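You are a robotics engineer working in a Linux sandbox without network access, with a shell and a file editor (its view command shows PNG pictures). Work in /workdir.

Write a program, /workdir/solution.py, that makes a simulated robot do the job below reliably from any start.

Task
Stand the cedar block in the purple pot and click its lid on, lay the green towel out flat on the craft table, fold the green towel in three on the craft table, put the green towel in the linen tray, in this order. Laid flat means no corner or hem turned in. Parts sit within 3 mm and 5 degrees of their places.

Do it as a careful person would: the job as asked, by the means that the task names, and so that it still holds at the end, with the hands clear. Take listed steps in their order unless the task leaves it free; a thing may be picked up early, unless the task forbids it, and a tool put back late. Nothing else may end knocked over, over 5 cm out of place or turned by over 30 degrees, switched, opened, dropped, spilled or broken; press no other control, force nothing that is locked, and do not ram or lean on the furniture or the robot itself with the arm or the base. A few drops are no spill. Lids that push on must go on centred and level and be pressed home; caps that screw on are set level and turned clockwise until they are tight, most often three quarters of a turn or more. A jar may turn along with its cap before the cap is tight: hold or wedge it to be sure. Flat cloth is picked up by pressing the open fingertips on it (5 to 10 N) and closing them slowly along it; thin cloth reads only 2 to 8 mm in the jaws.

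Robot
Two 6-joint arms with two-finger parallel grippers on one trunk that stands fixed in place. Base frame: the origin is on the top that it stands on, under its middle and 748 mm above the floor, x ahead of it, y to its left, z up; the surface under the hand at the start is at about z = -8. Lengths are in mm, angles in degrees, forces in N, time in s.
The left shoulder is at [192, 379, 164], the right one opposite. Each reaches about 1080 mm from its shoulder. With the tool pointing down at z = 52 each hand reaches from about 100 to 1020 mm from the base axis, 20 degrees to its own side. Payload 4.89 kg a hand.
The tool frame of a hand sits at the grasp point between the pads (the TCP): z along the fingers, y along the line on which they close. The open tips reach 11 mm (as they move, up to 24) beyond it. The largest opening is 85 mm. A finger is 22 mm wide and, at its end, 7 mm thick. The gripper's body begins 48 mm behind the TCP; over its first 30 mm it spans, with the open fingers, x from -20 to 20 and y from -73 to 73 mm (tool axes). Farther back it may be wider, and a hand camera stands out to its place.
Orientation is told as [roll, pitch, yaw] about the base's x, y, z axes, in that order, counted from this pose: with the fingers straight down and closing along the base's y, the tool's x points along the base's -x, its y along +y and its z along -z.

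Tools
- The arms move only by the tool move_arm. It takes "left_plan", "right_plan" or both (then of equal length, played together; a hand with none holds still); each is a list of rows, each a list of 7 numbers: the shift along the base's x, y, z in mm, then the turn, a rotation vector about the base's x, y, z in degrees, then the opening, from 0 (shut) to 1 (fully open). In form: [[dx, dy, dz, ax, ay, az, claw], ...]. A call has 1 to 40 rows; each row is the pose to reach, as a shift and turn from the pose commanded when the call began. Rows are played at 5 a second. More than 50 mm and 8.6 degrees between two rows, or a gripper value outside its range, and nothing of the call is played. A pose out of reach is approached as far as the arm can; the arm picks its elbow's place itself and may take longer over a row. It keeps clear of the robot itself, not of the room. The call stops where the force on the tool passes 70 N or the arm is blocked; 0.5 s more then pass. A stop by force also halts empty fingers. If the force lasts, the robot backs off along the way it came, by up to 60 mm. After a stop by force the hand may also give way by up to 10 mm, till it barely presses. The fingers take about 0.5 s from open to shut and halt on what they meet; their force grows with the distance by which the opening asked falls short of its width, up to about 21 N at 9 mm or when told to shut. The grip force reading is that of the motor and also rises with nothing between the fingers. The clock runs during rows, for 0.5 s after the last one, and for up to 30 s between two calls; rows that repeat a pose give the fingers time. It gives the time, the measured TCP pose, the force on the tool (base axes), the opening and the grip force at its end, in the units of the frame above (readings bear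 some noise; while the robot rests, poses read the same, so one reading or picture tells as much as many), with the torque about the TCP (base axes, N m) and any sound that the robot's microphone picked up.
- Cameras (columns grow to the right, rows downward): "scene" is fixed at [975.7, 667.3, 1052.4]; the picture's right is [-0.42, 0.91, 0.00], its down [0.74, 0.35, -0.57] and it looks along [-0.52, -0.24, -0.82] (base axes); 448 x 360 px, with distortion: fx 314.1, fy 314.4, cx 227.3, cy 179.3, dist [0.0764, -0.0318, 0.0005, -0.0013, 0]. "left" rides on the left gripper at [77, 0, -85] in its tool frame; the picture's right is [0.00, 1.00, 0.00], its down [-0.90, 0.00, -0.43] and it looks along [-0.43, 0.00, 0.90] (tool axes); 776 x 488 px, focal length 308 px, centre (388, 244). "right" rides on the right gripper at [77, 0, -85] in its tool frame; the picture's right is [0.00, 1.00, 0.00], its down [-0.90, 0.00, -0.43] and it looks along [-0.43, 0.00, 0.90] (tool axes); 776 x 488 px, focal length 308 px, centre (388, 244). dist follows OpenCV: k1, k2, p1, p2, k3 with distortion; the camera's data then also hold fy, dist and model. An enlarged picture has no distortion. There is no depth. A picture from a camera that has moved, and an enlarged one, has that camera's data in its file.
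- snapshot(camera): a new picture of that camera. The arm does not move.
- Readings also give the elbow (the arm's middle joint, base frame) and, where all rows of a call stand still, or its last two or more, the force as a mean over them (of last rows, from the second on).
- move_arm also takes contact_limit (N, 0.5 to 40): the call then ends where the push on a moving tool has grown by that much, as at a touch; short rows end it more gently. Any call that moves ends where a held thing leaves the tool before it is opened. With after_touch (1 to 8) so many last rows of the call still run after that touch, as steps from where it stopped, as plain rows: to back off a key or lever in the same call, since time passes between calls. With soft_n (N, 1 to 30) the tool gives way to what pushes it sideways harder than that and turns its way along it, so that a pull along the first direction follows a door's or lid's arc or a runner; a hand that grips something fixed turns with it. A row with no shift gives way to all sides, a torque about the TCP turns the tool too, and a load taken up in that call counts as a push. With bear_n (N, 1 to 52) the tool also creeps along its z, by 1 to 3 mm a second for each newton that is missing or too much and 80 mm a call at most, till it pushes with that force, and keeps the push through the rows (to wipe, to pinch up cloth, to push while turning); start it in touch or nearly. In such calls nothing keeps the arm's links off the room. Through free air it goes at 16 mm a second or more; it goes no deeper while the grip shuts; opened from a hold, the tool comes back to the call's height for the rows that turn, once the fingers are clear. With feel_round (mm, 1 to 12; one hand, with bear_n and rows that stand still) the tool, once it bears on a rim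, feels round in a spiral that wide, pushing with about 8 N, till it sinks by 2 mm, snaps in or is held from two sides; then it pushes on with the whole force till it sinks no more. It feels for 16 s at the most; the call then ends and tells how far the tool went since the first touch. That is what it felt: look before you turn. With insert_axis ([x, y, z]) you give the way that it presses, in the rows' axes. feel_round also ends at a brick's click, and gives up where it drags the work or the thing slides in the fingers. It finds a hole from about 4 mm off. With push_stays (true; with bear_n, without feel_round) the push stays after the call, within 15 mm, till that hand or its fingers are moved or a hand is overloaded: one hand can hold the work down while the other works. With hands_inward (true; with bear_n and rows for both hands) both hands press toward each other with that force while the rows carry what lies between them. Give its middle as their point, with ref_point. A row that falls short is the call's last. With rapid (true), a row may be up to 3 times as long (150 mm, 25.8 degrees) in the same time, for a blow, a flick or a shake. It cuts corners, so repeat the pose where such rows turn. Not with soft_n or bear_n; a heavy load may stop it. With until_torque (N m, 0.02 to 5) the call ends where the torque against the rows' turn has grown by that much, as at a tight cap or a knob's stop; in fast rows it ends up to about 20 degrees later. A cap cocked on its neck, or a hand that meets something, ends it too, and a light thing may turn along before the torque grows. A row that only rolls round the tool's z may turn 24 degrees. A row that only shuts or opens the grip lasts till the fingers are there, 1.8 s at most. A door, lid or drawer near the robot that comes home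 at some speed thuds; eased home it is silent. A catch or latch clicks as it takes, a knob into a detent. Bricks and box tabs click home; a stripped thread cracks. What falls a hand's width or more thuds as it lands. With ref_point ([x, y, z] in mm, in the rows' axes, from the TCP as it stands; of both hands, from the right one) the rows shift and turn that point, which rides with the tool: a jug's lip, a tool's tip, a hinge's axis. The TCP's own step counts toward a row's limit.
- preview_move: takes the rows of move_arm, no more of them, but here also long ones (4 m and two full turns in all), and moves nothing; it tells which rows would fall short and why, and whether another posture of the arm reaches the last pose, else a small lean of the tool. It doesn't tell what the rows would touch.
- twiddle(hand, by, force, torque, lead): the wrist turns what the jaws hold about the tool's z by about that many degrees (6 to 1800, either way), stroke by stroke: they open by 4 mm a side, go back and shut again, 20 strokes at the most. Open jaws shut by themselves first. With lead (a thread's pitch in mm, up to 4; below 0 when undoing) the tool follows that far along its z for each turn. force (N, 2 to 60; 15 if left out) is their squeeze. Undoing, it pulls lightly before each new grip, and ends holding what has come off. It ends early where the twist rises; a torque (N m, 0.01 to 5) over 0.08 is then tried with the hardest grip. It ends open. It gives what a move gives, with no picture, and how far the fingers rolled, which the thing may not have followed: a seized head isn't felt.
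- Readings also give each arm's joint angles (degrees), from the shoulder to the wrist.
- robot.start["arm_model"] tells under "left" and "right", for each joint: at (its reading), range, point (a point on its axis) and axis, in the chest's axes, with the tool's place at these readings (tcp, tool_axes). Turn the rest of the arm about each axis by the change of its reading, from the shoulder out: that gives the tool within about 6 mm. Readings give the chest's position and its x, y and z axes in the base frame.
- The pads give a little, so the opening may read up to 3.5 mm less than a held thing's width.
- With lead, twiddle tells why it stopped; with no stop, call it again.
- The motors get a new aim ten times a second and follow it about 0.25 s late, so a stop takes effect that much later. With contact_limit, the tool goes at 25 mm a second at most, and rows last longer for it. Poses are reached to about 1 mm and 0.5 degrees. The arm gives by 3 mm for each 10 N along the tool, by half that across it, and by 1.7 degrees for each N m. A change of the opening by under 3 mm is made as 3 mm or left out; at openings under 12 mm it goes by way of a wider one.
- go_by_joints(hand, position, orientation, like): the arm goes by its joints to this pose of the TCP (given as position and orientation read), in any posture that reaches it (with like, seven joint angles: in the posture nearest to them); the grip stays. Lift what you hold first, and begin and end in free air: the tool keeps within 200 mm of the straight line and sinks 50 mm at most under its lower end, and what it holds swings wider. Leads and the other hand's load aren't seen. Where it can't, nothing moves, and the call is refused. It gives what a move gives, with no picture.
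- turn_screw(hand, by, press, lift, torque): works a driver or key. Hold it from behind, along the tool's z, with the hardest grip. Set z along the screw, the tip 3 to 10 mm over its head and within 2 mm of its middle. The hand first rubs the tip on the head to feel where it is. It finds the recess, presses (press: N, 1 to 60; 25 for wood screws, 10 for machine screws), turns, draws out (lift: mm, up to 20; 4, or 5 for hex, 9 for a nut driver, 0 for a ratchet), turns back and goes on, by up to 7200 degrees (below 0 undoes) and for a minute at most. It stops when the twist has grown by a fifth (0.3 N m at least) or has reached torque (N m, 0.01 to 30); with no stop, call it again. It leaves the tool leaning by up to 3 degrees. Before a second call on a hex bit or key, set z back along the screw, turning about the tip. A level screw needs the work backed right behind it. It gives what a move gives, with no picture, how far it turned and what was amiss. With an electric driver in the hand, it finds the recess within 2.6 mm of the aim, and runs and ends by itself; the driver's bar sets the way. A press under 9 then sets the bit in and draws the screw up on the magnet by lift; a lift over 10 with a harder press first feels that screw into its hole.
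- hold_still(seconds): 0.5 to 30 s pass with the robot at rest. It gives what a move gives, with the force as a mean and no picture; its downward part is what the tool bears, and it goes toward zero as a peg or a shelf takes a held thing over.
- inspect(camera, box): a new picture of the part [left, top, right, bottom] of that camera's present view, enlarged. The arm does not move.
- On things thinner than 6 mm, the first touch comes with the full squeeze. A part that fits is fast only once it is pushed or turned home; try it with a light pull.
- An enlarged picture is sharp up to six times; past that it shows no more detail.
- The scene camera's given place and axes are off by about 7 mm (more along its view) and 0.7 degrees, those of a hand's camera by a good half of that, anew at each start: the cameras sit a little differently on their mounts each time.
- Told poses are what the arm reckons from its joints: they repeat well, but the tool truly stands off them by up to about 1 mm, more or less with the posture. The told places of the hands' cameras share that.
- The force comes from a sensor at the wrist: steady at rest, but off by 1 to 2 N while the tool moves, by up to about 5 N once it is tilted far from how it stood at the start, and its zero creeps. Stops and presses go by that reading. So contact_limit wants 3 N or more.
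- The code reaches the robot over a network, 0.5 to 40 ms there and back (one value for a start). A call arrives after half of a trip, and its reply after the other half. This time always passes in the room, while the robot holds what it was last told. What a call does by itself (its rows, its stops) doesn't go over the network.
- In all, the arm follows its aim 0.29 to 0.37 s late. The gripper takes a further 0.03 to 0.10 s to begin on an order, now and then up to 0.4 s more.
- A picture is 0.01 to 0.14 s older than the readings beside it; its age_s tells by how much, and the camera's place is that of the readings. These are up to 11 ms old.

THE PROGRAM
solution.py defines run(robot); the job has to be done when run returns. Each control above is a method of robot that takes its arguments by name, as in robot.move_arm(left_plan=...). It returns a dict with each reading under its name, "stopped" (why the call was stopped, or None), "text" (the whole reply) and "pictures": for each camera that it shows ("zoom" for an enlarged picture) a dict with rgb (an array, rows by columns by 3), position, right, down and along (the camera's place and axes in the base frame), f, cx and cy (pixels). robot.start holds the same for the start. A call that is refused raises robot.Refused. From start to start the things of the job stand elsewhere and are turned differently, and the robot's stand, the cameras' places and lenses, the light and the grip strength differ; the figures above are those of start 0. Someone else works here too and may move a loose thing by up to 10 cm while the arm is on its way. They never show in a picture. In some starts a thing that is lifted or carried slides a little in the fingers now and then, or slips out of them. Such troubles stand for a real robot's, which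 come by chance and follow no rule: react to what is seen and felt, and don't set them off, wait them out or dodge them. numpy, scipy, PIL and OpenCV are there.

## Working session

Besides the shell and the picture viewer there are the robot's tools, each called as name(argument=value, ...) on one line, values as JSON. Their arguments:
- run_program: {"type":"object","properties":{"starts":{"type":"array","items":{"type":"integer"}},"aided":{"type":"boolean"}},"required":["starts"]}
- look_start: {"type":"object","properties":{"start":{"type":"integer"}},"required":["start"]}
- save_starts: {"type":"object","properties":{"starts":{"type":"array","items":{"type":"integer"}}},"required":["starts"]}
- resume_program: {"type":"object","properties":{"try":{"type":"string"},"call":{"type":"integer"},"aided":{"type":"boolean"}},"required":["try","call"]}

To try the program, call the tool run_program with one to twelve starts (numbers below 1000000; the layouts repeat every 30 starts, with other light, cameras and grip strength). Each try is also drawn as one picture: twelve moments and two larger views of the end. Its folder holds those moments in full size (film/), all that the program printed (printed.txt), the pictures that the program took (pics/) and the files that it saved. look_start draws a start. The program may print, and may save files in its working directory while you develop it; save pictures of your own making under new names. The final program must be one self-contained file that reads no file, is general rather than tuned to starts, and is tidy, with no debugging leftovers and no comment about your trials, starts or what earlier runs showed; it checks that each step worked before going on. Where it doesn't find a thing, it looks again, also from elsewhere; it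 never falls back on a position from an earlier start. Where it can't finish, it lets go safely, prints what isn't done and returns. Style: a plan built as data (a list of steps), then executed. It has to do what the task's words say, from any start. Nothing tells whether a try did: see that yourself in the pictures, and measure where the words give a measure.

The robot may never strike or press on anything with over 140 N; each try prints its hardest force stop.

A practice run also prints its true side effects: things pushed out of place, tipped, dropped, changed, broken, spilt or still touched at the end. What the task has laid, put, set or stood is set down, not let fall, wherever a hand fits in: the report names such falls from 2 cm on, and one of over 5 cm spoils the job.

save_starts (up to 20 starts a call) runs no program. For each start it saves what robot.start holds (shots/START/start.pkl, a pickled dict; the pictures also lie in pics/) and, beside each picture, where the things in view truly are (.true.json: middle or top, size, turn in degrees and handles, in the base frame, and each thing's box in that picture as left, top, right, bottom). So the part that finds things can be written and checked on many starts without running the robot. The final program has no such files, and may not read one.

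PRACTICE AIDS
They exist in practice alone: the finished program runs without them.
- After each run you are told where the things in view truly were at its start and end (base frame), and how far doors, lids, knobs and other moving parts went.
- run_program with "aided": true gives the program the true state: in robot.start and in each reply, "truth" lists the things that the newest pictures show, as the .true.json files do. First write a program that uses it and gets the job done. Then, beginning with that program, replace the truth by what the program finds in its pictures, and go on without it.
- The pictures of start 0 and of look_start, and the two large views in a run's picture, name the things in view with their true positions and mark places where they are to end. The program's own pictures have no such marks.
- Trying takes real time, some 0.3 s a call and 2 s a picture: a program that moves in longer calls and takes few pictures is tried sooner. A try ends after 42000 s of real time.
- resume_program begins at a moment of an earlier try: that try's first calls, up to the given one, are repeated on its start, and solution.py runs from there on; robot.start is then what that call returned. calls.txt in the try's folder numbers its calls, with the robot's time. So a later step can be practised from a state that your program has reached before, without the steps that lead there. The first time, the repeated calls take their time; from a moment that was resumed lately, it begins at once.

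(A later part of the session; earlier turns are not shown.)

```bash
cd /workdir; cat src/s1*; cat src/s2*
```

```text
"""Pots the cedar block, clicks the lid on, then flattens, folds and stows the towel.

Lengths are in mm, angles in degrees, forces in N, places in the robot's base frame.
"""
import math
from collections import namedtuple
from functools import cached_property

import cv2
import numpy as np
from scipy.optimize import least_squares
from scipy.spatial.transform import Rotation

HANDS = ('left', 'right')
OTHER = {'left': 'right', 'right': 'left'}
SIDE = {'left': 1, 'right': -1}
FINGERS_DOWN = np.diag([-1.0, 1.0, -1.0])
UP = np.array([0.0, 0.0, 1.0])
FULL_OPENING = 85.0
TIP_REACH = 24.0            # the shut fingertips stand this far beyond the TCP
FINGER_HALF_WIDTH = 11.0
KNUCKLE = np.array([18.0, 66.0, -72.0])     # from the shut fingertips, in the tool's axes
CAMERA_IN_TOOL = np.array([77.0, 0.0, -85.0])
CAMERA_SLANT = 25.5
FINGER_SHADOW = np.array([(0, 190), (85, 190), (85, 32), (185, 32), (245, 110), (400, 130), (400, 260), (0, 260)])
WOOD_COLOUR = np.array([170, 124, 86], np.float32)
CLIPPED = 248


class Trouble(Exception):
    """A step did not come off; the plan may try it again."""


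class Slipped(Trouble):
    """What a hand held has left its fingers."""


class Barred(Trouble):
    """An arm cannot go where it was to go."""


# ---------------------------------------------------------------- geometry

def unit(v):
    v = np.asarray(v, float)
    return v / max(np.linalg.norm(v), 1e-9)


def gap(a, b):
    """Distance between two points as seen from above."""
    return float(np.linalg.norm(np.asarray(a, float)[:2] - np.asarray(b, float)[:2]))


def bearing(v):
    return math.degrees(math.atan2(v[1], v[0]))


def heading(angle):
    return np.array([math.cos(math.radians(angle)), math.sin(math.radians(angle))])


def left_of(v):
    return np.array([-v[1], v[0]])


def nearest(angle, reference, period=360):
    """The angle, shifted by whole periods, that lies closest to the reference."""
    return (angle - reference + period / 2) % period - period / 2 + reference


def at(xy, z):
    return np.array([xy[0], xy[1], z], float)


def tool_axes(yaw, *leans):
    """Fingers down at this yaw; each lean (direction, angle) tips the tool's top that way."""
    axes = Rotation.from_euler('z', yaw, degrees=True).as_matrix() @ FINGERS_DOWN
    for toward, angle in leans:
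        axes = Rotation.from_rotvec(angle * at(left_of(unit(toward[:2])), 0), degrees=True).as_matrix() @ axes
    return axes


def turn_between(old, new):
    return Rotation.from_matrix(new @ old.T).as_rotvec(degrees=True)


class Box(namedtuple('Box', 'centre along length width')):
    """A rectangle on the table."""

    @classmethod
    def around(cls, points):
        """The smallest rectangle that holds the points; its long way points away from the robot."""
        centre, sides, angle = cv2.minAreaRect(np.float32(points))
        return cls(np.array(centre), heading(nearest(angle + 90 * (sides[1] > sides[0]), 0, 180)), max(sides), min(sides))

    @property
    def across(self):
        return left_of(self.along)

    def place(self, ahead, leftward=0.0):
        return self.centre + np.multiply.outer(ahead, self.along) + np.multiply.outer(leftward, self.across)

    def local(self, points):
        return (np.asarray(points)[..., :2] - self.centre) @ np.column_stack([self.along, self.across])

    def depth(self, points):
        """How far inside the points lie; below zero outside."""
        return np.min(np.array([self.length, self.width]) / 2 - np.abs(self.local(points)), axis=-1)

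    def holds(self, points, margin=0.0):
        return self.depth(points) > -margin

    def corners(self):
        return self.place(np.array([1, 1, -1, -1]) * self.length / 2, np.array([-1, 1, 1, -1]) * self.width / 2)

    def rim(self):
        corners = self.corners()
        return np.vstack([np.linspace(a, b, 20, endpoint=False) for a, b in zip(corners, np.roll(corners, 1, 0))])


Pose = namedtuple('Pose', 'tcp axes opening', defaults=(None, None, None))


def tips_at(point, axes, opening=None):
    """The pose with the middle of the shut fingertips over a point and the hand's lowest edge at its height."""
    sag = max(FINGER_HALF_WIDTH * abs(axes[2, 0]), KNUCKLE @ np.abs(axes[2]))
    return Pose(point + UP * sag - TIP_REACH * axes[:, 2], axes, opening)


def camera_at(point, yaw, slant=CAMERA_SLANT):
    """The pose that puts a hand's camera at a point; at the full slant it looks straight down."""
    axes = tool_axes(yaw, (heading(yaw), slant))
    return Pose(point - axes @ CAMERA_IN_TOOL, axes, FULL_OPENING)


# ---------------------------------------------------------------- pictures

def wood_in(rgb):
    """The colour of the table's wood in a picture, with its red made up where the camera has clipped it."""
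    sample = np.float32(rgb[:int(0.6 * len(rgb)):4, ::4].reshape(-1, 3))
    red, green, blue = sample.T
    wood = sample[(red > 1.1 * np.minimum(green, 225)) & (green > 1.12 * blue) & (green < 2.2 * blue) & (red > 70)
                  & (blue < 190)]
    if len(wood) < 0.05 * len(sample):
        return WOOD_COLOUR
    colour, whole = np.median(wood, 0), wood[wood[:, 0] < CLIPPED]
    if colour[0] >= CLIPPED:
        colour[0] = colour[1] * (np.median(whole[:, 0] / whole[:, 1]) if len(whole) > 50 else WOOD_COLOUR[0] / WOOD_COLOUR[1])
    return colour


class View:
    """A picture with its camera, set right by the error found for that camera's mount."""

    def __init__(self, picture, mount):
        told = np.column_stack([picture[name] for name in ('right', 'down', 'along')])
        self.picture = picture
        self.origin = np.asarray(picture['position']) + told @ mount[:3]
        self.axes = told @ Rotation.from_rotvec(mount[3:], degrees=True).as_matrix()
        self.focal = picture['f']
        self.centre = np.array([picture['cx'], picture['cy']]) - 0.5

    @cached_property
    def exposure(self):
        """For each colour, how many times brighter than usual the picture is."""
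        return wood_in(self.picture['rgb']) / WOOD_COLOUR

    @property
    def glaring(self):
        return self.exposure.mean() > 1.3

    @cached_property
    def rgb(self):
        """The picture with brightness and colour cast evened out."""
        rgb = np.float32(self.picture['rgb']) / self.exposure
        red, green, blue = np.moveaxis(rgb, -1, 0)
        wood = (self.picture['rgb'][..., 0] >= CLIPPED) & (green > 1.15 * blue)
        red[wood] = np.maximum(red, green * (green / (blue + 1)) ** 0.86)[wood]
        return rgb

    def pixel(self, points):
        local = (np.asarray(points, float) - self.origin) @ self.axes
        return self.centre + self.focal * local[..., :2] / np.maximum(local[..., 2:], 1.0)

    def on_level(self, pixels, z):
        flat = (np.asarray(pixels, float) - self.centre) / self.focal
        rays = np.concatenate([flat, np.ones_like(flat[..., :1])], -1) @ self.axes.T
        return self.origin + rays * (z - self.origin[2]) / rays[..., 2:]

    def from_above(self, grid, z, layer=None):
        """The picture, or a layer of its size, as laid on a level plane; zero where it does not reach."""
        pixels = np.clip(self.pixel(grid.points(z)), -9, 9999).astype(np.float32)
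        source = self.rgb if layer is None else np.asarray(layer, np.float32)
        return cv2.remap(source, pixels[..., 0], pixels[..., 1], cv2.INTER_LINEAR)

    def burnt(self, grid, z):
        return self.from_above(grid, z, self.picture['rgb'][..., 1]) > 215 * min(1, self.exposure[1] + 0.1)

    def visible(self, grid, z):
        """The cells of a level plane that the picture shows past the wide open fingers."""
        clear = np.ones(self.rgb.shape[:2], np.uint8)
        for side in (1, -1):
            cv2.fillPoly(clear, [np.int32(FINGER_SHADOW * (side, 1) + self.centre)], 0)
        return self.from_above(grid, z, clear) > 0.99


class Grid:
    """A level raster: rows run along x, columns along y."""

    def __init__(self, low, high, cell):
        self.low = np.asarray(low, float)[:2]
        self.cell = cell
        self.shape = tuple(np.round((np.asarray(high, float)[:2] - self.low) / cell).astype(int) + 1)

    def points(self, z):
        rows, columns = np.indices(self.shape)
        return np.dstack([self.low[0] + rows * self.cell, self.low[1] + columns * self.cell, np.full(self.shape, z)])

    def place(self, column_row):
        return self.low + self.cell * np.asarray(column_row, float)[..., ::-1]

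    def cell_of(self, points):
        return np.round((np.asarray(points, float)[..., :2] - self.low) / self.cell).astype(np.int32)[..., ::-1]

    def read(self, layer, points):
        columns, rows = np.moveaxis(self.cell_of(points), -1, 0)
        return layer[np.clip(rows, 0, self.shape[0] - 1), np.clip(columns, 0, self.shape[1] - 1)]


# ---------------------------------------------------------------- finding the pot, its lid and the block

Part = namedtuple('Part', 'name height width')
BLOCK = Part('cedar block', 30.0, 30.0)
POT = Part('pot', 26.0, 58.0)
LID = Part('lid', 23.0, 58.0)
BOARD_THICKNESS = 6.0
POT_FLOOR = 4.0
POT_MOUTH_RADIUS = 22.55
SHUT_POT_HEIGHT = 42.5
VENT_COUNT = 18
VENT_SPREAD = 15.5          # root mean square distance of the lid's holes from its middle


def log_colours(image, blur):
    logs = np.log(cv2.GaussianBlur(image, (0, 0), blur) + 6.0)
    return logs[..., 0], logs[..., 1], logs[..., 2]


def disc(radius):
    size = 2 * int(round(radius)) + 1
    return cv2.getStructuringElement(cv2.MORPH_ELLIPSE, (size, size))


def opened(mask, radius):
    return cv2.morphologyEx(mask.astype(np.uint8), cv2.MORPH_OPEN, disc(radius))


def closed(mask, radius):
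    return cv2.morphologyEx(mask.astype(np.uint8), cv2.MORPH_CLOSE, disc(radius))


def grown(mask, radius):
    return cv2.dilate(mask.astype(np.uint8), disc(radius))


def outlines(mask):
    """The outer contours of a mask, largest first."""
    contours, _ = cv2.findContours(mask.astype(np.uint8), cv2.RETR_EXTERNAL, cv2.CHAIN_APPROX_NONE)
    return sorted(contours, key=cv2.contourArea, reverse=True)


def filled(contour, shape):
    return cv2.fillPoly(np.zeros(shape[:2], np.uint8), [contour], 1)


def is_purple(image, blur):
    red, green, blue = log_colours(image, blur)
    return (blue - green > 0.1) & (red - green > 0.05) & (red + blue - 2 * green > 0.4)


def is_wood(image, blur):
    red, green, blue = log_colours(image, blur)
    return (red - green > 0.1) & (green - blue > 0.06) & (green - blue < 0.8) & (red > 3.7)


def cedar_tint(image, blur):
    """How much pinker than the table's wood each spot is; zero off wood and beside purple things."""
    red, green, blue = log_colours(image, blur)
    wood = is_wood(image, blur) & ~grown(is_purple(image, blur), 2 * blur).astype(bool)
    if not wood.any():
        return np.zeros_like(red)
    pink = red + blue - 2 * green
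    ruddy = red - green > np.median((red - green)[wood]) - 0.04
    return np.where(wood & ruddy, np.clip(pink - np.median(pink[wood]), -0.1, 0.3), 0).astype(np.float32)


def spot_parts(view, grid, table):
    """Rough places of the purple things and of the likeliest cedar blocks on a raster."""
    image = view.from_above(grid, table + 25.0)
    blur = 1.5 / grid.cell
    solid = np.zeros(grid.shape, np.uint8)
    cv2.fillPoly(solid, outlines(closed(is_purple(image, blur), 3 / grid.cell)), 1)
    depth = cv2.distanceTransform(solid, cv2.DIST_L2, 5) * grid.cell
    kernel = disc(12 / grid.cell).astype(np.float32)
    tint = cv2.filter2D(cedar_tint(image, blur), -1, kernel / kernel.sum())
    tint -= np.maximum(cv2.dilate(cv2.erode(tint, disc(24 / grid.cell)), disc(45 / grid.cell)), 0)
    return peaks(depth, grid, 19.0, 42.0), peaks(tint, grid, 0.05, 40.0)


def peaks(score, grid, least, spacing, most=4):
    score, found = score.copy(), []
    while len(found) < most:
        _, best, _, spot = cv2.minMaxLoc(score)
        if best < least:
            break
        found.append(grid.place(spot))
        cv2.circle(score, spot, int(spacing / grid.cell), 0, -1)
    return found


def find_vents(view, near, z):
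    """Middle and spread of the lid's holes near a place, or None if they are not all there."""
    grid = Grid(near[:2] - 50, near[:2] + 50, 0.33)
    image = view.from_above(grid, z)
    blue = log_colours(image, 1.2)[2]
    dents = cv2.morphologyEx(blue, cv2.MORPH_BLACKHAT, disc(11))
    face = cv2.erode(closed(is_purple(image, 1.2), 11), disc(6)).astype(bool)
    if not face.any():
        return None
    _, _, stats, middles = cv2.connectedComponentsWithStats(((dents > 0.28) & face).astype(np.uint8))
    area = stats[:, cv2.CC_STAT_AREA] * grid.cell ** 2
    extent = stats[:, [cv2.CC_STAT_WIDTH, cv2.CC_STAT_HEIGHT]].max(1) * grid.cell
    holes = grid.place(middles[(area > 3) & (area < 30) & (extent < 7.5)])
    if len(holes) < VENT_COUNT:
        return None
    middle = np.median(holes, 0)
    for _ in range(3):
        ring = holes[np.argsort(np.linalg.norm(holes - middle, axis=1))[:VENT_COUNT]]
        middle = ring.mean(0)
    radii = np.sort(np.linalg.norm(ring - middle, axis=1))
    if np.ptp(radii[VENT_COUNT // 3:]) > 4.0:
        return None
    return middle, float(np.sqrt(np.mean(radii ** 2)))


def find_circle(view, near, z, radius, search):
    """Middle, radius and share of the rim seen, for the best round edge near a place."""
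    half = radius + search + 5
    grid = Grid(near[:2] - half, near[:2] + half, 0.33)
    logs = np.dstack(log_colours(view.from_above(grid, z), 1.2))
    logs = np.dstack([logs.mean(2), 1.5 * (logs[..., 0] - logs[..., 1]), 1.5 * (logs[..., 2] - logs[..., 1])])
    along_x, along_y = np.gradient(logs, grid.cell, axis=(0, 1))
    xx, yy, xy = (along_x ** 2).sum(2), (along_y ** 2).sum(2), (along_x * along_y).sum(2)
    strength = xx + yy + 0.04 ** 2
    reach = int((radius + 3) / grid.cell)
    dx, dy = np.mgrid[-reach:reach + 1, -reach:reach + 1] * grid.cell
    band = np.exp(-0.5 * ((np.hypot(dx, dy) - radius) / 0.5) ** 2)
    band /= band.sum()
    double = 2 * np.arctan2(dy, dx)
    score = (cv2.filter2D((xx - yy) / strength, -1, band * np.cos(double))
             + cv2.filter2D(2 * xy / strength, -1, band * np.sin(double)))
    score[np.linalg.norm(grid.points(z)[..., :2] - near[:2], axis=2) > search] = -1
    middle = grid.place(cv2.minMaxLoc(score)[3])

    spokes = np.array([heading(angle) for angle in range(0, 360, 4)])
    steps = radius + np.linspace(-1.5, 1.5, 31)
    cells = ((middle + spokes[:, None] * steps[:, None] - grid.low) / grid.cell).astype(np.float32)
    sxx, syy, sxy = (cv2.remap(m, cells[..., 1], cells[..., 0], cv2.INTER_CUBIC) for m in (xx, yy, xy))
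    cos, sin = spokes[:, :1], spokes[:, 1:]
    edge = sxx * cos ** 2 + syy * sin ** 2 + 2 * sxy * cos * sin
    best = edge.argmax(1)
    sharp = (best > 0) & (best < len(steps) - 1) & (edge.max(1) > 0.04 ** 2)
    if sharp.sum() < 12:
        return middle, radius, 0.0
    rim = (middle + spokes * steps[best, None])[sharp]
    fit = least_squares(lambda c: np.linalg.norm(rim - c[:2], axis=1) - c[2], [*middle, radius],
                        loss='cauchy', f_scale=0.2)
    return fit.x[:2], float(fit.x[2]), float((np.abs(fit.fun) < 0.45).sum() / len(spokes))


def footing(view, place, part, table):
    """The height of what a part stands on: the grey board, or else the table."""
    grid = Grid(place[:2] - 45, place[:2] + 45, 1.0)
    image = view.from_above(grid, table + BOARD_THICKNESS)
    margin = np.linalg.norm(grid.points(0)[..., :2] - place[:2], axis=2) - part.width / 2
    around = (margin > 3) & (margin < 9) & ~is_purple(image, 1) & (image.min(2) > 0)
    return table + BOARD_THICKNESS * ((around & ~is_wood(image, 1)).sum() >= 0.25 * around.sum())


def find_parts(view, grid, table, last_pot=None):
    """The middles of the tops of those parts that a close picture shows standing."""
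    purple, cedar = spot_parts(view, grid, table)
    board = table + BOARD_THICKNESS
    found = {}
    for spot in purple:
        vents = find_vents(view, spot, board + LID.height)
        if vents:
            pixel = view.pixel(at(vents[0], board + LID.height))
            z = view.origin[2] - (view.origin[2] - board - LID.height) * VENT_SPREAD / vents[1]
            foot = footing(view, view.on_level(pixel, z), LID, table)
            height = min((LID.height, SHUT_POT_HEIGHT), key=lambda h: abs(foot + h - z))
            found[LID] = view.on_level(pixel, foot + height)
            continue
        middle, _, share = find_circle(view, spot, board + POT.height, POT_MOUTH_RADIUS, 18)
        if share > 0.5 and POT not in found:
            foot = footing(view, middle, POT, table)
            found[POT] = view.on_level(view.pixel(at(middle, board + POT.height)), foot + POT.height)
    for spot in cedar:
        middle, _, share = find_circle(view, spot, board + BLOCK.height, BLOCK.width / 2, 20)
        if share > 0.5 and gap(middle, spot) < 20:
            pot = found.get(POT, last_pot)
            potted = pot is not None and gap(middle, pot) < POT_MOUTH_RADIUS
            foot = pot[2] - POT.height + POT_FLOOR if potted else footing(view, middle, BLOCK, table)
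            found[BLOCK] = view.on_level(view.pixel(at(middle, board + BLOCK.height)), foot + BLOCK.height)
            break
    return found


def fit_mount(sightings, guess):
    """The camera mount's error and the place of a mark, from (picture, pixel) sightings of that mark."""
    def misses(values):
        rays = []
        for picture, pixel in sightings:
            view = View(picture, values[:6])
            rays.append((view.pixel(values[6:]) - pixel) * np.linalg.norm(values[6:] - view.origin) / view.focal)
        return np.concatenate(rays)

    def cost(values):
        return np.concatenate([misses(values) / 0.3, values[:3] / 4.0, values[3:6] / 0.4, (values[8:] - guess[2]) / 0.7])

    fit = least_squares(cost, np.concatenate([np.zeros(6), guess]))
    return fit.x[:6], fit.x[6:], float(np.abs(misses(fit.x)).max()), fit.cost
```

```bash
cd /workdir; cat src/s3*; cat src/s4*; cat src/s5*
```

```text
# ---------------------------------------------------------------- finding the towel, the tray and the table

TOWEL_LENGTH, TOWEL_WIDTH = 500.0, 300.0
TRAY_LENGTH, TRAY_WIDTH, TRAY_HEIGHT, TRAY_WALL = 366.0, 236.0, 35.0, 6.0
Corner = namedtuple('Corner', 'place inward angle index')


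def towel_mask(view, grid, z, tray):
    """Green cloth, with the parts of it that the camera has burnt out: glints, or nearly all in a glaring picture."""
    red, green, blue = log_colours(view.from_above(grid, z), 1.2 / grid.cell)
    cloth = opened((green - red > -0.04) & (2 * green - red - blue > 0.19) & (green > blue), 2 / grid.cell)
    burnt = view.burnt(grid, z) & (green - red > -0.13) & (red - blue < 0.3)
    if tray:
        burnt &= ~tray.holds(grid.points(z), 15)
    for patch in outlines(burnt & ~cloth.astype(bool)):
        glint = filled(patch, grid.shape)
        if cloth[grown(glint, 3) > glint].mean() > (0.05 if view.glaring else 0.3):
            cloth |= glint
    return cloth


class Outline:
    """The towel's silhouette from above."""

    SPACING = 2.0

    def __init__(self, points):
        points = points if cv2.contourArea(np.float32(points), oriented=True) > 0 else points[::-1]
        points = sum(np.roll(points, shift, 0) for shift in (-1, 0, 1)) / 3
        run = np.concatenate([[0], np.cumsum(np.linalg.norm(np.diff(points, axis=0), axis=1))])
        self.points = np.column_stack([np.interp(np.arange(0, run[-1], self.SPACING), run, p) for p in points.T])
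        moments = cv2.moments(np.float32(self.points[:, None]))
        self.area = moments['m00']
        self.centre = np.array([moments['m10'], moments['m01']]) / self.area
        self.box = Box.around(self.points)

    @cached_property
    def corners(self):
        """The convex corners, anticlockwise."""
        span = int(36 / self.SPACING)
        ahead, behind = (np.roll(self.points, shift, 0) - self.points for shift in (-span, span))
        start = np.degrees(np.arctan2(ahead[:, 1], ahead[:, 0]))
        angle = (np.degrees(np.arctan2(behind[:, 1], behind[:, 0])) - start) % 360
        sharpest = np.min([np.roll(angle, shift) for shift in range(-span, span + 1)], axis=0)
        return [Corner(self.points[i], heading(start[i] + angle[i] / 2), angle[i], i)
                for i in np.flatnonzero((angle == sharpest) & (angle < 145))]

    def bulge(self, first, second):
        """How far the outline strays from the straight line between two of its corners."""
        stretch = np.roll(self.points, -first.index, 0)[:(second.index - first.index) % len(self.points) + 1]
        return float(np.abs((stretch - first.place) @ left_of(unit(second.place - first.place))).max())

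    def ends(self):
        """Pairs of square corners that span one of the towel's short hems."""
        square = [corner for corner in self.corners if abs(corner.angle - 92) < 20]
        return [(a, b) for a, b in zip(square, square[1:] + square[:1])
                if -22 < gap(a.place, b.place) - TOWEL_WIDTH < 14 and self.bulge(a, b) < 28]

    def quad(self):
        """The outline's four outermost points, toward the corners of its box."""
        local = self.box.local(self.points)
        return np.array([self.points[np.argmax(local @ way)] for way in ((1, -1), (1, 1), (-1, 1), (-1, -1))])

    def depth(self, point):
        """How far inside the outline a point lies."""
        return cv2.pointPolygonTest(np.float32(self.points), tuple(map(float, point)), True)

    def flaw(self, length, width):
        """By how much the silhouette misses a rectangle of this size: in a side, a diagonal or a dent."""
        quad = self.quad()
        spans = np.linalg.norm(quad[[0, 2, 1, 3, 0, 1]] - quad[[1, 3, 2, 0, 2, 3]], axis=1)
        whole = np.repeat([width, length, math.hypot(width, length)], 2)
        dent = max(abs(cv2.pointPolygonTest(np.float32(quad), tuple(map(float, p)), True)) for p in self.points[::3])
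        log('flaw', spans - whole, dent, self.area / width / length)
        return max(np.abs(whole - spans).max(), dent)


def find_towel(views, grid, z, table_top, tray):
    """The towel's outline from one or more views, and whether they show all of it."""
    seen = np.zeros(grid.shape, bool)
    cloth = np.zeros(grid.shape, bool)
    for view in views:
        fresh = view.visible(grid, z) & ~seen
        cloth |= fresh & towel_mask(view, grid, z, tray).astype(bool)
        seen |= fresh
    contours = outlines(closed(cloth & table_top.holds(grid.points(z), 25), 4 / grid.cell))
    if not contours or cv2.contourArea(contours[0]) * grid.cell ** 2 < 3000:
        return None, False
    outline = Outline(grid.place(contours[0][:, 0]))
    return outline, not grid.read(grown(~seen, 4 / grid.cell), outline.points).any()


def fit_tray(images, grid, rough, ahead, aside, turn, step):
    """The palest rim within so far of a rough place, in images laid at that rim's height."""
    blues = [np.where(grown(image.max(2) == 0, 2), np.nan,
                      log_colours(np.maximum(image, WOOD_COLOUR), max(0.8, step / 5))[2]) for image in images]
    centres = rough.place(*np.mgrid[-ahead:ahead + 1:step, -aside:aside + 1:step].reshape(2, -1))
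    best, tray = 0.15, None
    for angle in bearing(rough.along) + np.arange(-turn, turn + 1, step / 2):
        inner, outer = (centres[:, None] + Box(np.zeros(2), heading(angle), TRAY_LENGTH + more, TRAY_WIDTH + more).rim()
                        for more in np.array([-1, 1]) * max(8, 2.5 * step))
        contrast = sum(np.nan_to_num(grid.read(blue, inner) - grid.read(blue, outer)).clip(-0.1, 0.8).mean(1) for blue in blues)
        if contrast.max() > best:
            best, tray = contrast.max(), Box(centres[contrast.argmax()], heading(angle), TRAY_LENGTH, TRAY_WIDTH)
    return tray


def find_tray(image, grid, area):
    """The tray's rim, anywhere in an area and turned any way."""
    rough = fit_tray([image], grid, area, (area.length - TRAY_WIDTH) / 2, (area.width - TRAY_WIDTH) / 2, 88, 16)
    return rough and fit_tray([image], grid, rough, 24, 24, 8, 2)


def find_table(image, seen, burnt, grid):
    """The table's top: its far edge against the dark floor, and the sides of its wood. It begins at the robot."""
    red, green, blue = log_colours(image, 1)
    light = np.where(burnt, 5.3, np.minimum(red, 4.9) + np.clip(red - blue, 0, 0.4))
    light[grown(~seen, 2) > 0] = np.nan
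    depths, sideways = np.arange(500, 850, 2.0), np.arange(-700, 500, 10.0)

    def contrast(angle):
        lines = Box(np.zeros(2), heading(angle), 0, 0)
        inner, outer = (grid.read(light, lines.place(depths[:, None] + more, sideways)) for more in (-5, 5))
        return np.nan_to_num(inner - outer).clip(-0.1, 0.6).mean(1)

    angle = max(np.arange(-25, 25, 0.5), key=lambda angle: contrast(angle).max())
    along, depth = heading(angle), depths[contrast(angle).argmax()]
    wood = is_wood(image, 1) & (red + blue - 2 * green < 0.1) & (red > 4.4) & seen
    patches = outlines(opened(wood & (grid.points(0)[..., :2] @ along < depth - 10), 3))
    if not patches or contrast(angle).max() < 0.03:
        raise Trouble("the table's far edge was not seen")
    right, left = np.percentile(grid.place(np.vstack(patches[:2])[:, 0]) @ left_of(along), (1, 99))
    return Box(along * depth / 2 + left_of(along) * (left + right) / 2, along, depth, left - right)


# ---------------------------------------------------------------- moving the arms

class Arms:
    """Moves the hands through poses in the base frame and keeps the latest readings."""

    WRIST_OFFSET = 127.0
    WRIST_LINK = 100.0
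    WRIST_TO_TCP = 242.0
    ARM_LENGTH = 795.0
    NEAREST_WRIST = ((240, 420), (272, 240))      # heights of the wrist, and its least distance from the arm's foot
    WRIST_SWING = 160.0
    ROWS_PER_CALL = 40

    def __init__(self, robot):
        self.robot = robot
        self.reading = robot.start
        self.base = {hand: np.array(robot.start['arm_model'][hand]['point'][0][:2]) for hand in HANDS}
        self.asked = {hand: min(self.opening(hand), FULL_OPENING) for hand in HANDS}
        self.mount = {hand: np.zeros(6) for hand in HANDS}
        self.sounds = []

    def tcp(self, hand):
        return np.array(self.reading[hand + '_position'], float)

    def axes(self, hand):
        return Rotation.from_euler('xyz', self.reading[hand + '_orientation'], degrees=True).as_matrix() @ FINGERS_DOWN

    def tips(self, hand):
        return self.tcp(hand) - tips_at(np.zeros(3), self.axes(hand)).tcp

    def opening(self, hand):
        return self.reading[hand + '_opening']

    def easy_yaw(self, hand, point):
        """The yaw at which the wrist stands in the middle of its range over this point."""
        out = np.asarray(point)[:2] - self.base[hand]
        return bearing(out) + SIDE[hand] * math.degrees(math.asin(min(1, self.WRIST_OFFSET / np.linalg.norm(out))))

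    def possible_yaw(self, hand, point, yaw):
        easy = self.easy_yaw(hand, point)
        return np.clip(nearest(yaw, easy), easy - self.WRIST_SWING, easy + self.WRIST_SWING)

    def yaw_and_tilt(self, hand, tcp, axes):
        """An orientation as a yaw within the wrist's range, followed by a tilt (a rotation vector)."""
        back = -axes[:, 2]
        tilt = unit(np.cross(UP, back)) * math.degrees(math.acos(min(1.0, back[2])))
        upright = Rotation.from_rotvec(-tilt, degrees=True).as_matrix() @ axes
        easy = self.easy_yaw(hand, tcp - self.WRIST_TO_TCP * axes[:, 2])
        return nearest(bearing(-upright[:, 0]), easy), tilt

    def reaching(self, hand, tips, axes, opening=None):
        """The pose for these fingertips, leaned toward the arm's foot or away from it as its reach calls for."""
        shoulder = at(self.base[hand], self.reading['chest position'][2])

        def wrist_of(pose):
            return pose.tcp - self.WRIST_TO_TCP * pose.axes[:, 2]

        def too_near(pose):
            wrist = wrist_of(pose)
            return gap(wrist, shoulder) < np.interp(wrist[2], *self.NEAREST_WRIST) + 0.09 * gap(wrist, pose.tcp)

        def too_far(pose):
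            wrist = wrist_of(pose)
            normal = at(heading(self.easy_yaw(hand, wrist) + 90), 0)
            arm = wrist + self.WRIST_LINK * unit(np.cross(normal, pose.axes[:, 2])) - shoulder
            return np.linalg.norm(np.cross(arm, normal)) > self.ARM_LENGTH

        pose = tips_at(tips, axes, opening)
        sideways = axes[:, 0] * np.sign(axes[:2, 0] @ (wrist_of(pose) - shoulder)[:2])    # keeps both fingertips level
        amiss, toward = (too_near, sideways) if too_near(pose) else (too_far, shoulder - tips)
        for lean in range(2, 60, 2):
            if amiss(pose):
                pose = tips_at(tips, tool_axes(0, (toward, lean)) @ FINGERS_DOWN @ axes, opening)
        return pose

    def _track(self, ways, step, turn):
        """Poses from the present ones through the ways, never farther apart than step and turn."""
        def numbers(hand, pose):
            yaw, tilt = self.yaw_and_tilt(hand, pose.tcp, pose.axes)
            return np.array([*pose.tcp, *tilt[:2], yaw, pose.opening], float)

        def pose_of(v):
            return Pose(v[:3], Rotation.from_rotvec(at(v[3:5], 0), degrees=True).as_matrix() @ tool_axes(v[5]), v[6])

        hands = [hand for hand in HANDS if any(hand in way for way in ways)]
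        now = {hand: Pose(self.tcp(hand), self.axes(hand), self.asked[hand]) for hand in hands}
        track = []
        for way in ways:
            goal = {hand: Pose(*(old if new is None else new for old, new in zip(now[hand], way.get(hand, Pose()))))
                    for hand in hands}
            spans = {hand: (numbers(hand, now[hand]), numbers(hand, goal[hand])) for hand in hands}
            count = math.ceil(max(max(np.linalg.norm(b[:3] - a[:3]) / step,
                                      (np.linalg.norm(b[3:5] - a[3:5]) + abs(b[5] - a[5])) / turn, 1)
                                  for a, b in spans.values()))
            track += [{hand: pose_of(a + (b - a) * i / count) for hand, (a, b) in spans.items()}
                      for i in range(1, count + 1)]
            now = goal
        return track

    def _plans(self, track):
        return {hand + '_plan': [[*map(float, poses[hand].tcp - self.tcp(hand)),
                                  *map(float, turn_between(self.axes(hand), poses[hand].axes)),
                                  float(np.clip(poses[hand].opening / FULL_OPENING, 0, 1))] for poses in track]
                for hand in track[0]}

    def can_reach(self, *ways):
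        try:
            reply = self.robot.preview_move(**self._plans(self._track(ways, 250.0, 45.0)))
        except self.robot.Refused:
            return False
        return 'every row is in reach' in reply['text']

    def move(self, *ways, step=45.0, turn=7.5, rest=0, **options):
        """Goes through the ways, each a {hand: Pose}. Tells whether a touch that was asked for ended it."""
        track = self._track(ways, step, turn)
        track += track[-1:] * rest
        for first in range(0, len(track), self.ROWS_PER_CALL):
            piece = track[first:first + self.ROWS_PER_CALL]
            try:
                self.reading = self.robot.move_arm(**self._plans(piece), **options)
            except self.robot.Refused as refusal:
                raise Trouble(f'a move was refused: {refusal}') from refusal
            self.asked.update({hand: pose.opening for hand, pose in piece[-1].items()})
            if self.reading.get('heard'):
                self.sounds.append(str(self.reading['heard']))
            why = self.reading['stopped']
            if why and 'left the tool' in why:
                raise Slipped('what was held slipped from the fingers')
            if why and 'contact_limit' in options:
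                return True
            if why:
                raise Trouble(why)
            short = max(np.linalg.norm(self.tcp(hand) - pose.tcp) for hand, pose in piece[-1].items())
            if 'out of reach' in self.reading['text'] and short > 5:
                raise Barred('a pose was out of reach')
        return False

    def sink(self, hand, pose, spare=0.0, limit=4):
        """Goes gently down to a pose and gives the height left at a touch. An early touch is felt twice."""
        left = math.inf
        for _ in range(4):
            touched = self.move({hand: pose}, step=limit * 0.6, contact_limit=limit)
            before, left = left, self.tcp(hand)[2] - pose.tcp[2]
            if not touched or left < spare or before - left < 1:
                break
        return left

    def raised(self, hand, point, height):
        """A point lifted to a height at least; near the end of the arm's reach it is also drawn in."""
        rise = max(0.0, height - point[2])
        out = point[:2] - self.base[hand]
        return at(point[:2] - unit(out) * np.clip(np.linalg.norm(out) - 840, 0, 0.4 * rise), point[2] + rise)

    def route(self, goals, height):
        """Ways that lead up to a safe height of the TCP, across and down to the goals."""
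        return ({hand: Pose(self.raised(hand, self.tcp(hand), height)) for hand in goals},
                {hand: pose._replace(tcp=self.raised(hand, pose.tcp, height)) for hand, pose in goals.items()},
                goals)

    def travel(self, *routes, **options):
        """Takes the first of the routes that the arms can follow all the way."""
        for ways in routes:
            if self.can_reach(*ways):
                return self.move(*ways, **options)
            log('route barred')
        raise Barred('the way is barred or out of reach')

    def back_off(self, hand, height):
        """Lifts a hand clear, by a slanting way if the robot itself bars the straight one."""
        for aside in ((0, 0), (60, 0), (40, -60 * SIDE[hand]), (0, 60 * SIDE[hand])):
            way = {hand: Pose(self.raised(hand, self.tcp(hand), height) + at(aside, 0))}
            if self.can_reach(way):
                return self.move(way, step=20)
        raise Trouble('the hand could not be lifted clear')

    def shift(self, hand, by, opening=None, **options):
        return self.move({hand: Pose(self.tcp(hand) + by, None, opening)}, **options)

    def set_opening(self, hand, opening):
        self.move({hand: Pose(opening=opening)}, rest=1)

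    def look(self, hand):
        return View(self.robot.snapshot(camera=hand)['pictures'][hand], self.mount[hand])


# ---------------------------------------------------------------- the work place

TABLE_GRID = Grid((60, -800), (860, 800), 2.0)
SURVEY_CAMERAS = {'left': (420, 240, 505), 'right': (420, -300, 505)}
PARKED = {'left': (480, 330, 540), 'right': (480, -400, 400)}
SAFE_HEIGHT = 170.0
NEAREST_WORK = 135.0        # the hands meet the robot's mast if they work closer in than this


class Bench:
    """What is known of the table and of the things on it."""

    def __init__(self, arms):
        self.arms = arms
        self.table = 0.0
        self.views = {}
        self.top = self.tray = self.bare = self.free = None

    def on_table(self, place):
        return bool(self.top.holds(place, 10))

    def park(self, hand):
        pose = Pose(np.array(PARKED[hand], float), tool_axes(0))
        self.arms.move(*self.arms.route({hand: pose}, SAFE_HEIGHT))

    def survey(self):
        poses = {hand: camera_at(np.array(SURVEY_CAMERAS[hand], float), 0, 22) for hand in HANDS}
        self.arms.move(*self.arms.route(poses, 300), rest=1)
        self.views = {hand: self.arms.look(hand) for hand in HANDS}
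        self.draw_map()

    def mosaic(self, z):
        """Both survey pictures as one, each on its own side unless it glares; the cells shown, and those burnt out."""
        grid, (left, right) = TABLE_GRID, self.views.values()
        by_left, by_right = left.visible(grid, z), right.visible(grid, z)
        prefer_left = grid.points(z)[..., 1] > 0 if left.glaring == right.glaring else right.glaring
        use_left = by_left & (~by_right | prefer_left)
        image = np.where(use_left[..., None], left.from_above(grid, z), right.from_above(grid, z))
        burnt = np.where(use_left, *(view.glaring & view.burnt(grid, z) for view in (left, right)))
        return image, by_left | by_right, burnt

    def draw_map(self):
        """Notes the table, the tray, and how far each spot is from anything (bare) or anything but the towel (free)."""
        grid = TABLE_GRID
        image, seen, burnt = self.mosaic(self.table)
        self.top = self.top or find_table(image, seen, burnt, grid)
        inside = self.top.holds(grid.points(0))
        self.tray = find_tray(self.mosaic(self.table + TRAY_HEIGHT)[0], grid, self.top) or self.tray
        wood, seen = is_wood(image, 1), seen & ~burnt
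        if self.tray:
            wood &= ~self.tray.holds(grid.points(0))
            seen |= self.tray.holds(grid.points(0))
        views = [view for view in self.views.values() if not view.glaring] or self.views.values()
        cloth = grown(np.any([towel_mask(view, grid, self.table, self.tray) for view in views], axis=0), 4)
        cloth = cv2.fillPoly(cloth, outlines(cloth), 1).astype(bool)
        self.bare, self.free = (cv2.distanceTransform(1 - opened(taken, 2), cv2.DIST_L2, 5) * grid.cell
                                for taken in (~wood | ~inside, seen & inside & ~wood & ~cloth))

    def room(self, points):
        """How far the points keep from the tray's walls and, outside the tray, from anything but the towel."""
        room = TABLE_GRID.read(self.free, points)
        if self.tray:
            depth = self.tray.depth(points)
            room = np.where(depth > 0, depth - TRAY_WALL, np.minimum(room, -depth))
        return float(room.min())

    def lane(self):
        """The roomiest place for the flat towel, lengthwise away from the robot."""
        def merit(box):
            corners = box.corners()
            room = TABLE_GRID.read(self.free, np.vstack([box.rim(), box._replace(width=100.0).rim()])).min()
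            to_edge = self.top.length / 2 - self.top.local(corners)[:, 0].max()
            to_robot = corners[:, 0].min() - NEAREST_WORK
            to_arms = min(gap(corner, foot) for corner in corners for foot in self.arms.base.values())
            return (min(room, 70) + min(to_edge - 12, to_robot, 60) + 0.4 * min(to_arms, 250)
                    - 1.5 * abs(bearing(box.along)) - 0.03 * abs(box.centre[1]))

        return max((Box(np.array([x, y], float), heading(angle), TOWEL_LENGTH, TOWEL_WIDTH)
                    for x in range(370, 490, 8) for y in range(-220, 221, 10) for angle in range(-16, 17, 4)), key=merit)

    def feel_table(self):
        """Finds the table's height by touching a bare spot of it."""
        arms = self.arms
        self.survey()
        away = np.linalg.norm(TABLE_GRID.points(0)[..., :2] - (450, -50), axis=2)
        spot = TABLE_GRID.place(cv2.minMaxLoc(np.minimum(self.bare, 90) - 0.15 * away)[3])
        self.park('left')
        arms.move(*arms.route({'right': tips_at(at(spot, 25), tool_axes(0), 0)}, SAFE_HEIGHT))
        if arms.sink('right', tips_at(at(spot, -40), tool_axes(0))) < 2:
            raise Trouble('the table was not felt')
        self.table = arms.tips('right')[2]
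        arms.shift('right', 60 * UP)
```

```bash
cd /workdir; cat src/s6*; cat src/s9*; cat dev/harness.py dev/x.py
```

```text
# ---------------------------------------------------------------- block, pot and lid

Grip = namedtuple('Grip', 'wide tight depth lift seat')     # seat: the part's top above the pot's rim
GRIPS = {BLOCK: Grip(wide=44.0, tight=22.0, depth=13.0, lift=34.0, seat=POT_FLOOR + BLOCK.height - POT.height),
         LID: Grip(wide=74.0, tight=53.0, depth=16.0, lift=41.0, seat=SHUT_POT_HEIGHT - POT.height)}
CALIBRATION_VIEWS = ((-70, 25, 250, 0), (-70, 0, 185, 130), (20, 10, 240, 0), (20, 35, 225, 0),
                     (110, 25, 220, -40), (110, 0, 185, 130))       # yaw, slant, height, the lid's distance ahead
PART_TRAVEL = 130.0


class Potter:
    """Does the work on the pot with the right hand; the parts stand too close to the left arm's foot."""

    HAND = 'right'

    def __init__(self, arms, bench):
        self.arms, self.bench = arms, bench
        self.tops = {}

    def go(self, pose, height=PART_TRAVEL, **options):
        self.arms.move(*self.arms.route({self.HAND: pose}, self.bench.table + height), rest=1, **options)

    def can_go(self, *poses):
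        first, *others = ({self.HAND: pose} for pose in poses)
        return self.arms.can_reach(*self.arms.route(first, self.bench.table + PART_TRAVEL), *others)

    def look(self):
        """Takes a picture and notes the parts in it. The pot is measured best from straight above."""
        view = self.arms.look(self.HAND)
        reach = 1.3 * (view.origin[2] - self.bench.table)
        grid = Grid(view.origin - reach, view.origin + reach, 1.5)
        found = find_parts(view, grid, self.bench.table, self.tops.get(POT))
        found = {part: top for part, top in found.items() if self.bench.on_table(top)}
        for part, top in found.items():
            moved = part not in self.tops or gap(top, self.tops[part]) > 4
            if moved or part is not POT or gap(top, view.origin) < 15:
                self.tops[part] = top
        return found

    def look_down_on(self, place, height):
        for yaw, slant in ((0, 20), (-45, 20), (-70, 15), (-70, 30), (60, 10), (-70, 42)):
            pose = camera_at(at(place, self.bench.table + height), yaw, slant)
            if self.can_go(pose):
                self.go(pose)
                return self.look()
        return {}

    def search(self, part):
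        """Finds a part: where it or the others were last seen, else wherever a survey shows its like."""
        if self.tops:
            near = self.tops.get(part, self.tops.get(POT, self.tops.get(LID)))
            for height in (185, 290):
                found = self.look_down_on(near, height)
                if part in found:
                    return found
            self.bench.park(self.HAND)
            self.bench.survey()
            self.bench.park('left')
        for view in self.bench.views.values():
            purple, cedar = spot_parts(view, TABLE_GRID, self.bench.table)
            for spot in cedar if part is BLOCK else purple:
                found = self.look_down_on(spot, 230) if self.bench.on_table(spot) else {}
                if part in found:
                    return found
        raise Trouble(f'the {part.name} was not found')

    def calibrate(self):
        """Finds how the camera sits on the hand, from pictures of the lid's holes taken all round."""
        arms, table = self.arms, self.bench.table
        self.search(LID)
        lid, sightings = self.tops[LID], []
        for yaw, slant, height, ahead in CALIBRATION_VIEWS:
            pose = camera_at(at(lid[:2] - ahead * heading(yaw), table + height), yaw, slant)
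            if self.can_go(pose):
                self.go(pose, 100)
                view = arms.look(self.HAND)
                vents = find_vents(view, lid, lid[2])
                if vents:
                    sightings.append((view.picture, view.pixel(at(vents[0], lid[2]))))
        if len(sightings) < 4:
            raise Trouble('the lid was not seen from enough sides')
        fits = [fit_mount(sightings, at(lid, table + foot + LID.height)) for foot in (0, BOARD_THICKNESS)]
        mount, lid, miss, _ = min(fits, key=lambda fit: fit[3])
        log('calib', len(sightings), mount, lid, miss, _, 'table', table)
        if miss > 1.2:
            raise Trouble('the pictures of the lid disagree')
        arms.mount[self.HAND], self.tops[LID] = mount, lid

    def grip_pose(self, part, top, axes, opening=None):
        """The pose that holds a part by its upper edge; leaning fingers take it deeper, near their low corner."""
        dip = axes[2, 0]
        corner = -dip * FINGER_HALF_WIDTH * axes[:2, 0]
        level = top[2] - GRIPS[part].depth - 8 * abs(dip)
        if part is BLOCK and gap(top, self.tops[POT]) < POT_MOUTH_RADIUS:
            level = max(level, self.tops[POT][2] + 0.3)     # the fingers do not fit into the pot
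        return tips_at(at(top[:2] - corner, level), axes, opening)

    def choose_axes(self, part, tops):
        """The most upright way to hold a part that reaches these places and keeps off the other parts."""
        def clear(yaw):
            reach = (GRIPS[part].wide / 2 + 5) * heading(yaw + 90)
            return all(gap(top[:2] + side * reach, other_top) > other.width / 2 + 14
                       for top in tops for side in (1, -1) for other, other_top in self.tops.items()
                       if other is not part and gap(top, other_top) > 15)

        for lean in (0, 8, 16, 24, 32, 40):
            for yaw in filter(clear, (-85, -65, -45, -20, 5, 30, 55, 80, 105)):
                homeward = heading(yaw) * np.sign(heading(yaw) @ (self.arms.base[self.HAND] - tops[0][:2]))
                if lean > 16 and homeward @ heading(yaw) < 0:
                    continue
                axes = tool_axes(yaw, (homeward, lean))
                poses = [self.grip_pose(part, top + UP * rise, axes, GRIPS[part].wide)
                         for top in tops for rise in (50, -5, 50)]
                if self.can_go(*poses):
                    log('axes', part.name, yaw, lean)
                    return axes
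        raise Trouble(f'the {part.name} is out of reach')

    def seat(self, part):
        """Where the middle of a part's top belongs."""
        return self.tops[POT] + GRIPS[part].seat * UP

    def pick(self, part):
        """Closes the fingers on a part, after a last look from right above it. Gives the tool's axes."""
        arms, grip, confirmed = self.arms, GRIPS[part], False
        for _ in range(5):
            expected = self.tops[part]
            axes = self.choose_axes(part, [expected, self.seat(part)])
            self.go(self.grip_pose(part, expected + 38 * UP, axes, FULL_OPENING), 90)
            if part not in self.look() and not confirmed:       # moved, or only hidden by the fingers' shadow
                confirmed = gap(self.search(part)[part], expected) < 3
            elif gap(self.tops[part], expected) < 8:
                break
        else:
            raise Trouble(f'the {part.name} does not stay put')
        top = self.tops[part]
        arms.move({self.HAND: self.grip_pose(part, top + 25 * UP, axes, grip.wide)}, rest=2)
        if arms.sink(self.HAND, self.grip_pose(part, top, axes)) > 4:
            raise Trouble(f'the fingers met something beside the {part.name}')
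        arms.set_opening(self.HAND, grip.tight)
        log('grip', part.name, top, arms.opening(self.HAND), arms.reading['right_grip_force'])
        if arms.opening(self.HAND) < part.width - 4.5:
            raise Trouble(f'the {part.name} was missed')
        return axes

    def put_on_pot(self, part):
        """Takes a part and sets it into or onto the pot. If it shifts in the grip, it goes back to its place."""
        arms, hand = self.arms, self.HAND
        axes = self.pick(part)
        home = arms.tcp(hand)
        offset = home - self.tops[part]
        offset -= axes[:, 1] * (offset @ axes[:, 1])
        level = self.tops[POT][2] - POT.height + GRIPS[part].lift + part.height + offset[2]
        if gap(self.tops[part], self.tops[POT]) < 12:
            level = home[2] + (3 if part is BLOCK else 12)
            arms.move({hand: Pose(at(home, level))}, step=4)
            steady = True
        else:
            arms.move({hand: Pose(at(home, level))}, step=8)
            steady = self.approach_pot(part, axes, offset)
        if steady:
            seat = self.seat(part) + offset
            arms.move({hand: Pose(at(seat, level), axes)}, step=15, rest=1)
            over_rim = tips_at(self.tops[POT] + 0.3 * UP, axes).tcp[2]
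            arms.sink(hand, Pose(at(seat, max(seat[2] - 3, over_rim) if part is BLOCK else seat[2] - 3), axes), 5)
            log('lowered', arms.tcp(hand) - seat)
            steady = arms.tcp(hand)[2] - seat[2] < 12
        if not steady:
            log('putting back')
            arms.move({hand: Pose(at(arms.tcp(hand), level))}, {hand: Pose(at(home, level), axes)}, step=15)
            arms.sink(hand, Pose(home - 2 * UP, axes), 4)
        for play in (1, 7):
            arms.set_opening(hand, part.width + play)
        arms.shift(hand, 35 * UP, step=12)
        if steady:
            self.tops[part] = self.seat(part)

    def approach_pot(self, part, axes, offset):
        """Carries a part to beside the pot for a last look. Tells whether both are where they should be."""
        arms, hand = self.arms, self.HAND
        for aside in (42, 42, 70, 42):
            expected = self.tops[POT]
            beside = expected[:2] + offset[:2] - (part.width / 2 + aside) * unit(axes[:2, 0])
            arms.move({hand: Pose(at(beside, arms.tcp(hand)[2]), axes)}, step=15, rest=1)
            view = arms.look(hand)
            found = find_parts(view, Grid(expected - 150, expected + 150, 1.5), self.bench.table)
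            log('pot', found.get(POT), expected)
            if POT in found and gap(found[POT], expected) < 4:
                held = arms.tcp(hand) - offset
                seen = (find_vents(view, held, held[2]) if part is LID
                        else find_circle(view, held, held[2], part.width / 2, 10))
                log('held', part.name, held, seen)
                return seen is not None and gap(seen[0], held) < 3.5
            self.tops[POT] = found.get(POT, expected)
        return False

    def block_is_centred(self):
        """Looks straight down into the pot."""
        for _ in range(3):
            expected = self.tops.get(POT)
            found = self.search(POT)
            if expected is not None and gap(found[POT], expected) < 10:
                break
        log('block off', BLOCK in found and found[BLOCK] - found[POT])
        return BLOCK in found and gap(found[BLOCK], found[POT]) < 1.3

    def stand_block(self):
        for _ in range(7):
            if self.block_is_centred():
                return
            if BLOCK not in self.tops:
                self.search(BLOCK)
            self.put_on_pot(BLOCK)
        raise Trouble('the block does not stand in the middle of the pot')

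    def press_lid(self):
        """Presses on the middle of the lid with shut fingertips, harder and harder, until it clicks."""
        arms, top = self.arms, self.tops[LID]
        axes = self.choose_axes(LID, [top])
        self.go(tips_at(top + 15 * UP, axes, 0), 90)
        if arms.sink(self.HAND, tips_at(top - 6 * UP, axes), 15) > 1:
            for push in (15, 25, 38, 52):
                arms.move({self.HAND: Pose()}, rest=5, bear_n=push)
                log('press', push, arms.tips(self.HAND) - top, arms.reading['right_contact_force'], arms.sounds)
                if self.clicked():
                    break
        arms.shift(self.HAND, 60 * UP, step=15)

    def clicked(self):
        return any('snap' in sound or 'click' in sound for sound in self.arms.sounds)

    def click_lid(self):
        for _ in range(5):
            self.search(LID)
            lid = self.tops[LID]
            on_pot = lid[2] > self.bench.table + SHUT_POT_HEIGHT - 3
            log('lid', lid, self.seat(LID))
            if on_pot and self.clicked():
                return
            if on_pot and (gap(lid, self.tops[POT]) < 3 or gap(lid, self.tops[POT]) > 25):
                self.press_lid()
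                continue
            if not on_pot:
                self.stand_block()
            self.arms.sounds.clear()
            self.put_on_pot(LID)
        raise Trouble('the lid has not clicked on')

    def let_go(self):
        """After a mishap: sets down what is still held, opens the fingers and lifts them clear."""
        arms, hand = self.arms, self.HAND
        if arms.opening(hand) > arms.asked[hand] + 1.5:
            arms.sink(hand, Pose(at(arms.tcp(hand), self.bench.table + TIP_REACH)), 10)
        arms.set_opening(hand, min(FULL_OPENING, arms.opening(hand) + 12))
        arms.back_off(hand, self.bench.table + PART_TRAVEL)


# ---------------------------------------------------------------- the plan

# After a mishap the plan goes back by so many steps, unless `recover` finds the earlier work unspoilt.
Step = namedtuple('Step', 'goal action recover back')
TRIES_PER_STEP = 8


def make_plan(robot):
    arms = Arms(robot)
    bench = Bench(arms)
    potter, folder = Potter(arms, bench), Folder(arms, bench)
    return [Step('feel for the table', bench.feel_table, potter.let_go, 0),
            Step('set the camera right', potter.calibrate, potter.let_go, 0),
            Step('stand the cedar block in the pot', potter.stand_block, potter.let_go, 0),
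            Step('click the lid on', potter.click_lid, potter.let_go, 0),
            Step('find room for the towel', folder.choose_lane, potter.let_go, 0),
            Step('lay the towel out flat', folder.lay_flat, folder.put_down, 0),
            Step('fold its far third over', folder.fold_far_third, folder.regroup, 1),
            Step('fold its near third over', folder.fold_near_third, folder.regroup, 2),
            Step('put it in the linen tray', folder.stow, folder.regroup, 3)]


def recover(step):
    for _ in range(3):
        try:
            return step.recover()
        except Trouble as trouble:
            print(f'while letting go: {trouble}')
            log('TROUBLE in recover', trouble)
    return False


def execute(plan):
    """Runs the steps in order, going back after a mishap. Gives the steps that were left undone."""
    index, mishaps = 0, [0] * len(plan)
    while index < len(plan) and max(mishaps) < TRIES_PER_STEP:
        step = plan[index]
        try:
            log('STEP', step.goal)
            step.action()
            index += 1
        except Trouble as trouble:
            print(f'{step.goal}: {trouble}')
            log('TROUBLE', step.goal, trouble); peek()
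            mishaps[index] += 1
            if not recover(step):
                index -= step.back
    return plan[index:]


def run(robot):
    undone = execute(make_plan(robot))
    print('Not done: ' + '; '.join(step.goal for step in undone) if undone else 'All steps are done.')


# ======== development harness ========
import time as _time, pickle as _pickle
_T0 = _time.time(); _S = {'n': 0, 't': 0, 'K': {}}
np.set_printoptions(precision=1, suppress=True, linewidth=200)
def log(*a):
    def f(x):
        if isinstance(x, (float, np.floating)): return f'{x:.2f}'
        if isinstance(x, Part): return x.name
        if isinstance(x, dict): return '{' + ', '.join(f'{f(k)}: {f(v)}' for k, v in x.items()) + '}'
        if isinstance(x, (list, tuple)): return '(' + ', '.join(map(f, x)) + ')'
        return str(x)
    with open('log.txt', 'a') as h: print(f"#{_S['n']} t{_S['t']:.0f} w{_time.time()-_T0:.0f}", *map(f, a), file=h)
def truth(name='green towel'):
    t = _S['K'].get(name)
    if t and name == 'green towel': log('   T', np.array(t['own_corners']).astype(int).tolist(), t['lies_open'], t['top_z'])
def peek():
    _S['r'].snapshot(camera='scene'); truth()
def save(name, image):
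    cv2.imwrite(f"d{_S['n']:03d}_{name}.jpg", np.clip(image, 0, 255).astype(np.uint8)[..., ::-1])
class _Spy:
    def __init__(s, r):
        s._r = r; _S['r'] = s; s.start = r.start; s.Refused = r.Refused; s._note(r.start)
    def _note(s, rep):
        _S['t'] = rep.get('t', _S['t'])
        for t in rep.get('truth') or []:
            old = _S['K'].get(t['name'])
            if t['name'] in ('green towel', 'long divider') or old is None or 'centre' not in t: _S['K'][t['name']] = t; continue
            if np.linalg.norm(np.subtract(t['centre'], old['centre'])) > 1.5 or abs((t.get('tilt') or 0) - (old.get('tilt') or 0)) > 1:
                log('      moved', t['name'], np.array(old['centre']), np.array(t['centre']), t.get('tilt')); _S['K'][t['name']] = t
        if rep.get('stopped') and 'as was asked' not in rep['stopped']: log('   STOP', rep['stopped'][:150])
        if 'out of reach' in rep.get('text', '') and 'left_position' in rep: log('   REACH', [l for l in rep['text'].split('\n') if 'out of reach' in l][0][:420])
        if rep.get('heard'): log('   HEARD', rep['heard'])
    def __getattr__(s, k):
        fn = getattr(s._r, k)
        def call(**kw):
            _S['n'] += 1
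            rep = fn(**kw); s._note(rep); return rep
        return call
_run = run
def run(robot):
    try: _run(_Spy(robot))
    finally:
        K = _S['K']
        if 'moth guard pot' in K: log('END', {n: (np.subtract(K[n]['centre'], K['moth guard pot']['centre']), K[n].get('tilt')) for n in ('cedar block', 'vented lid') if n in K})
        truth()

TRIES_PER_STEP = 4
```

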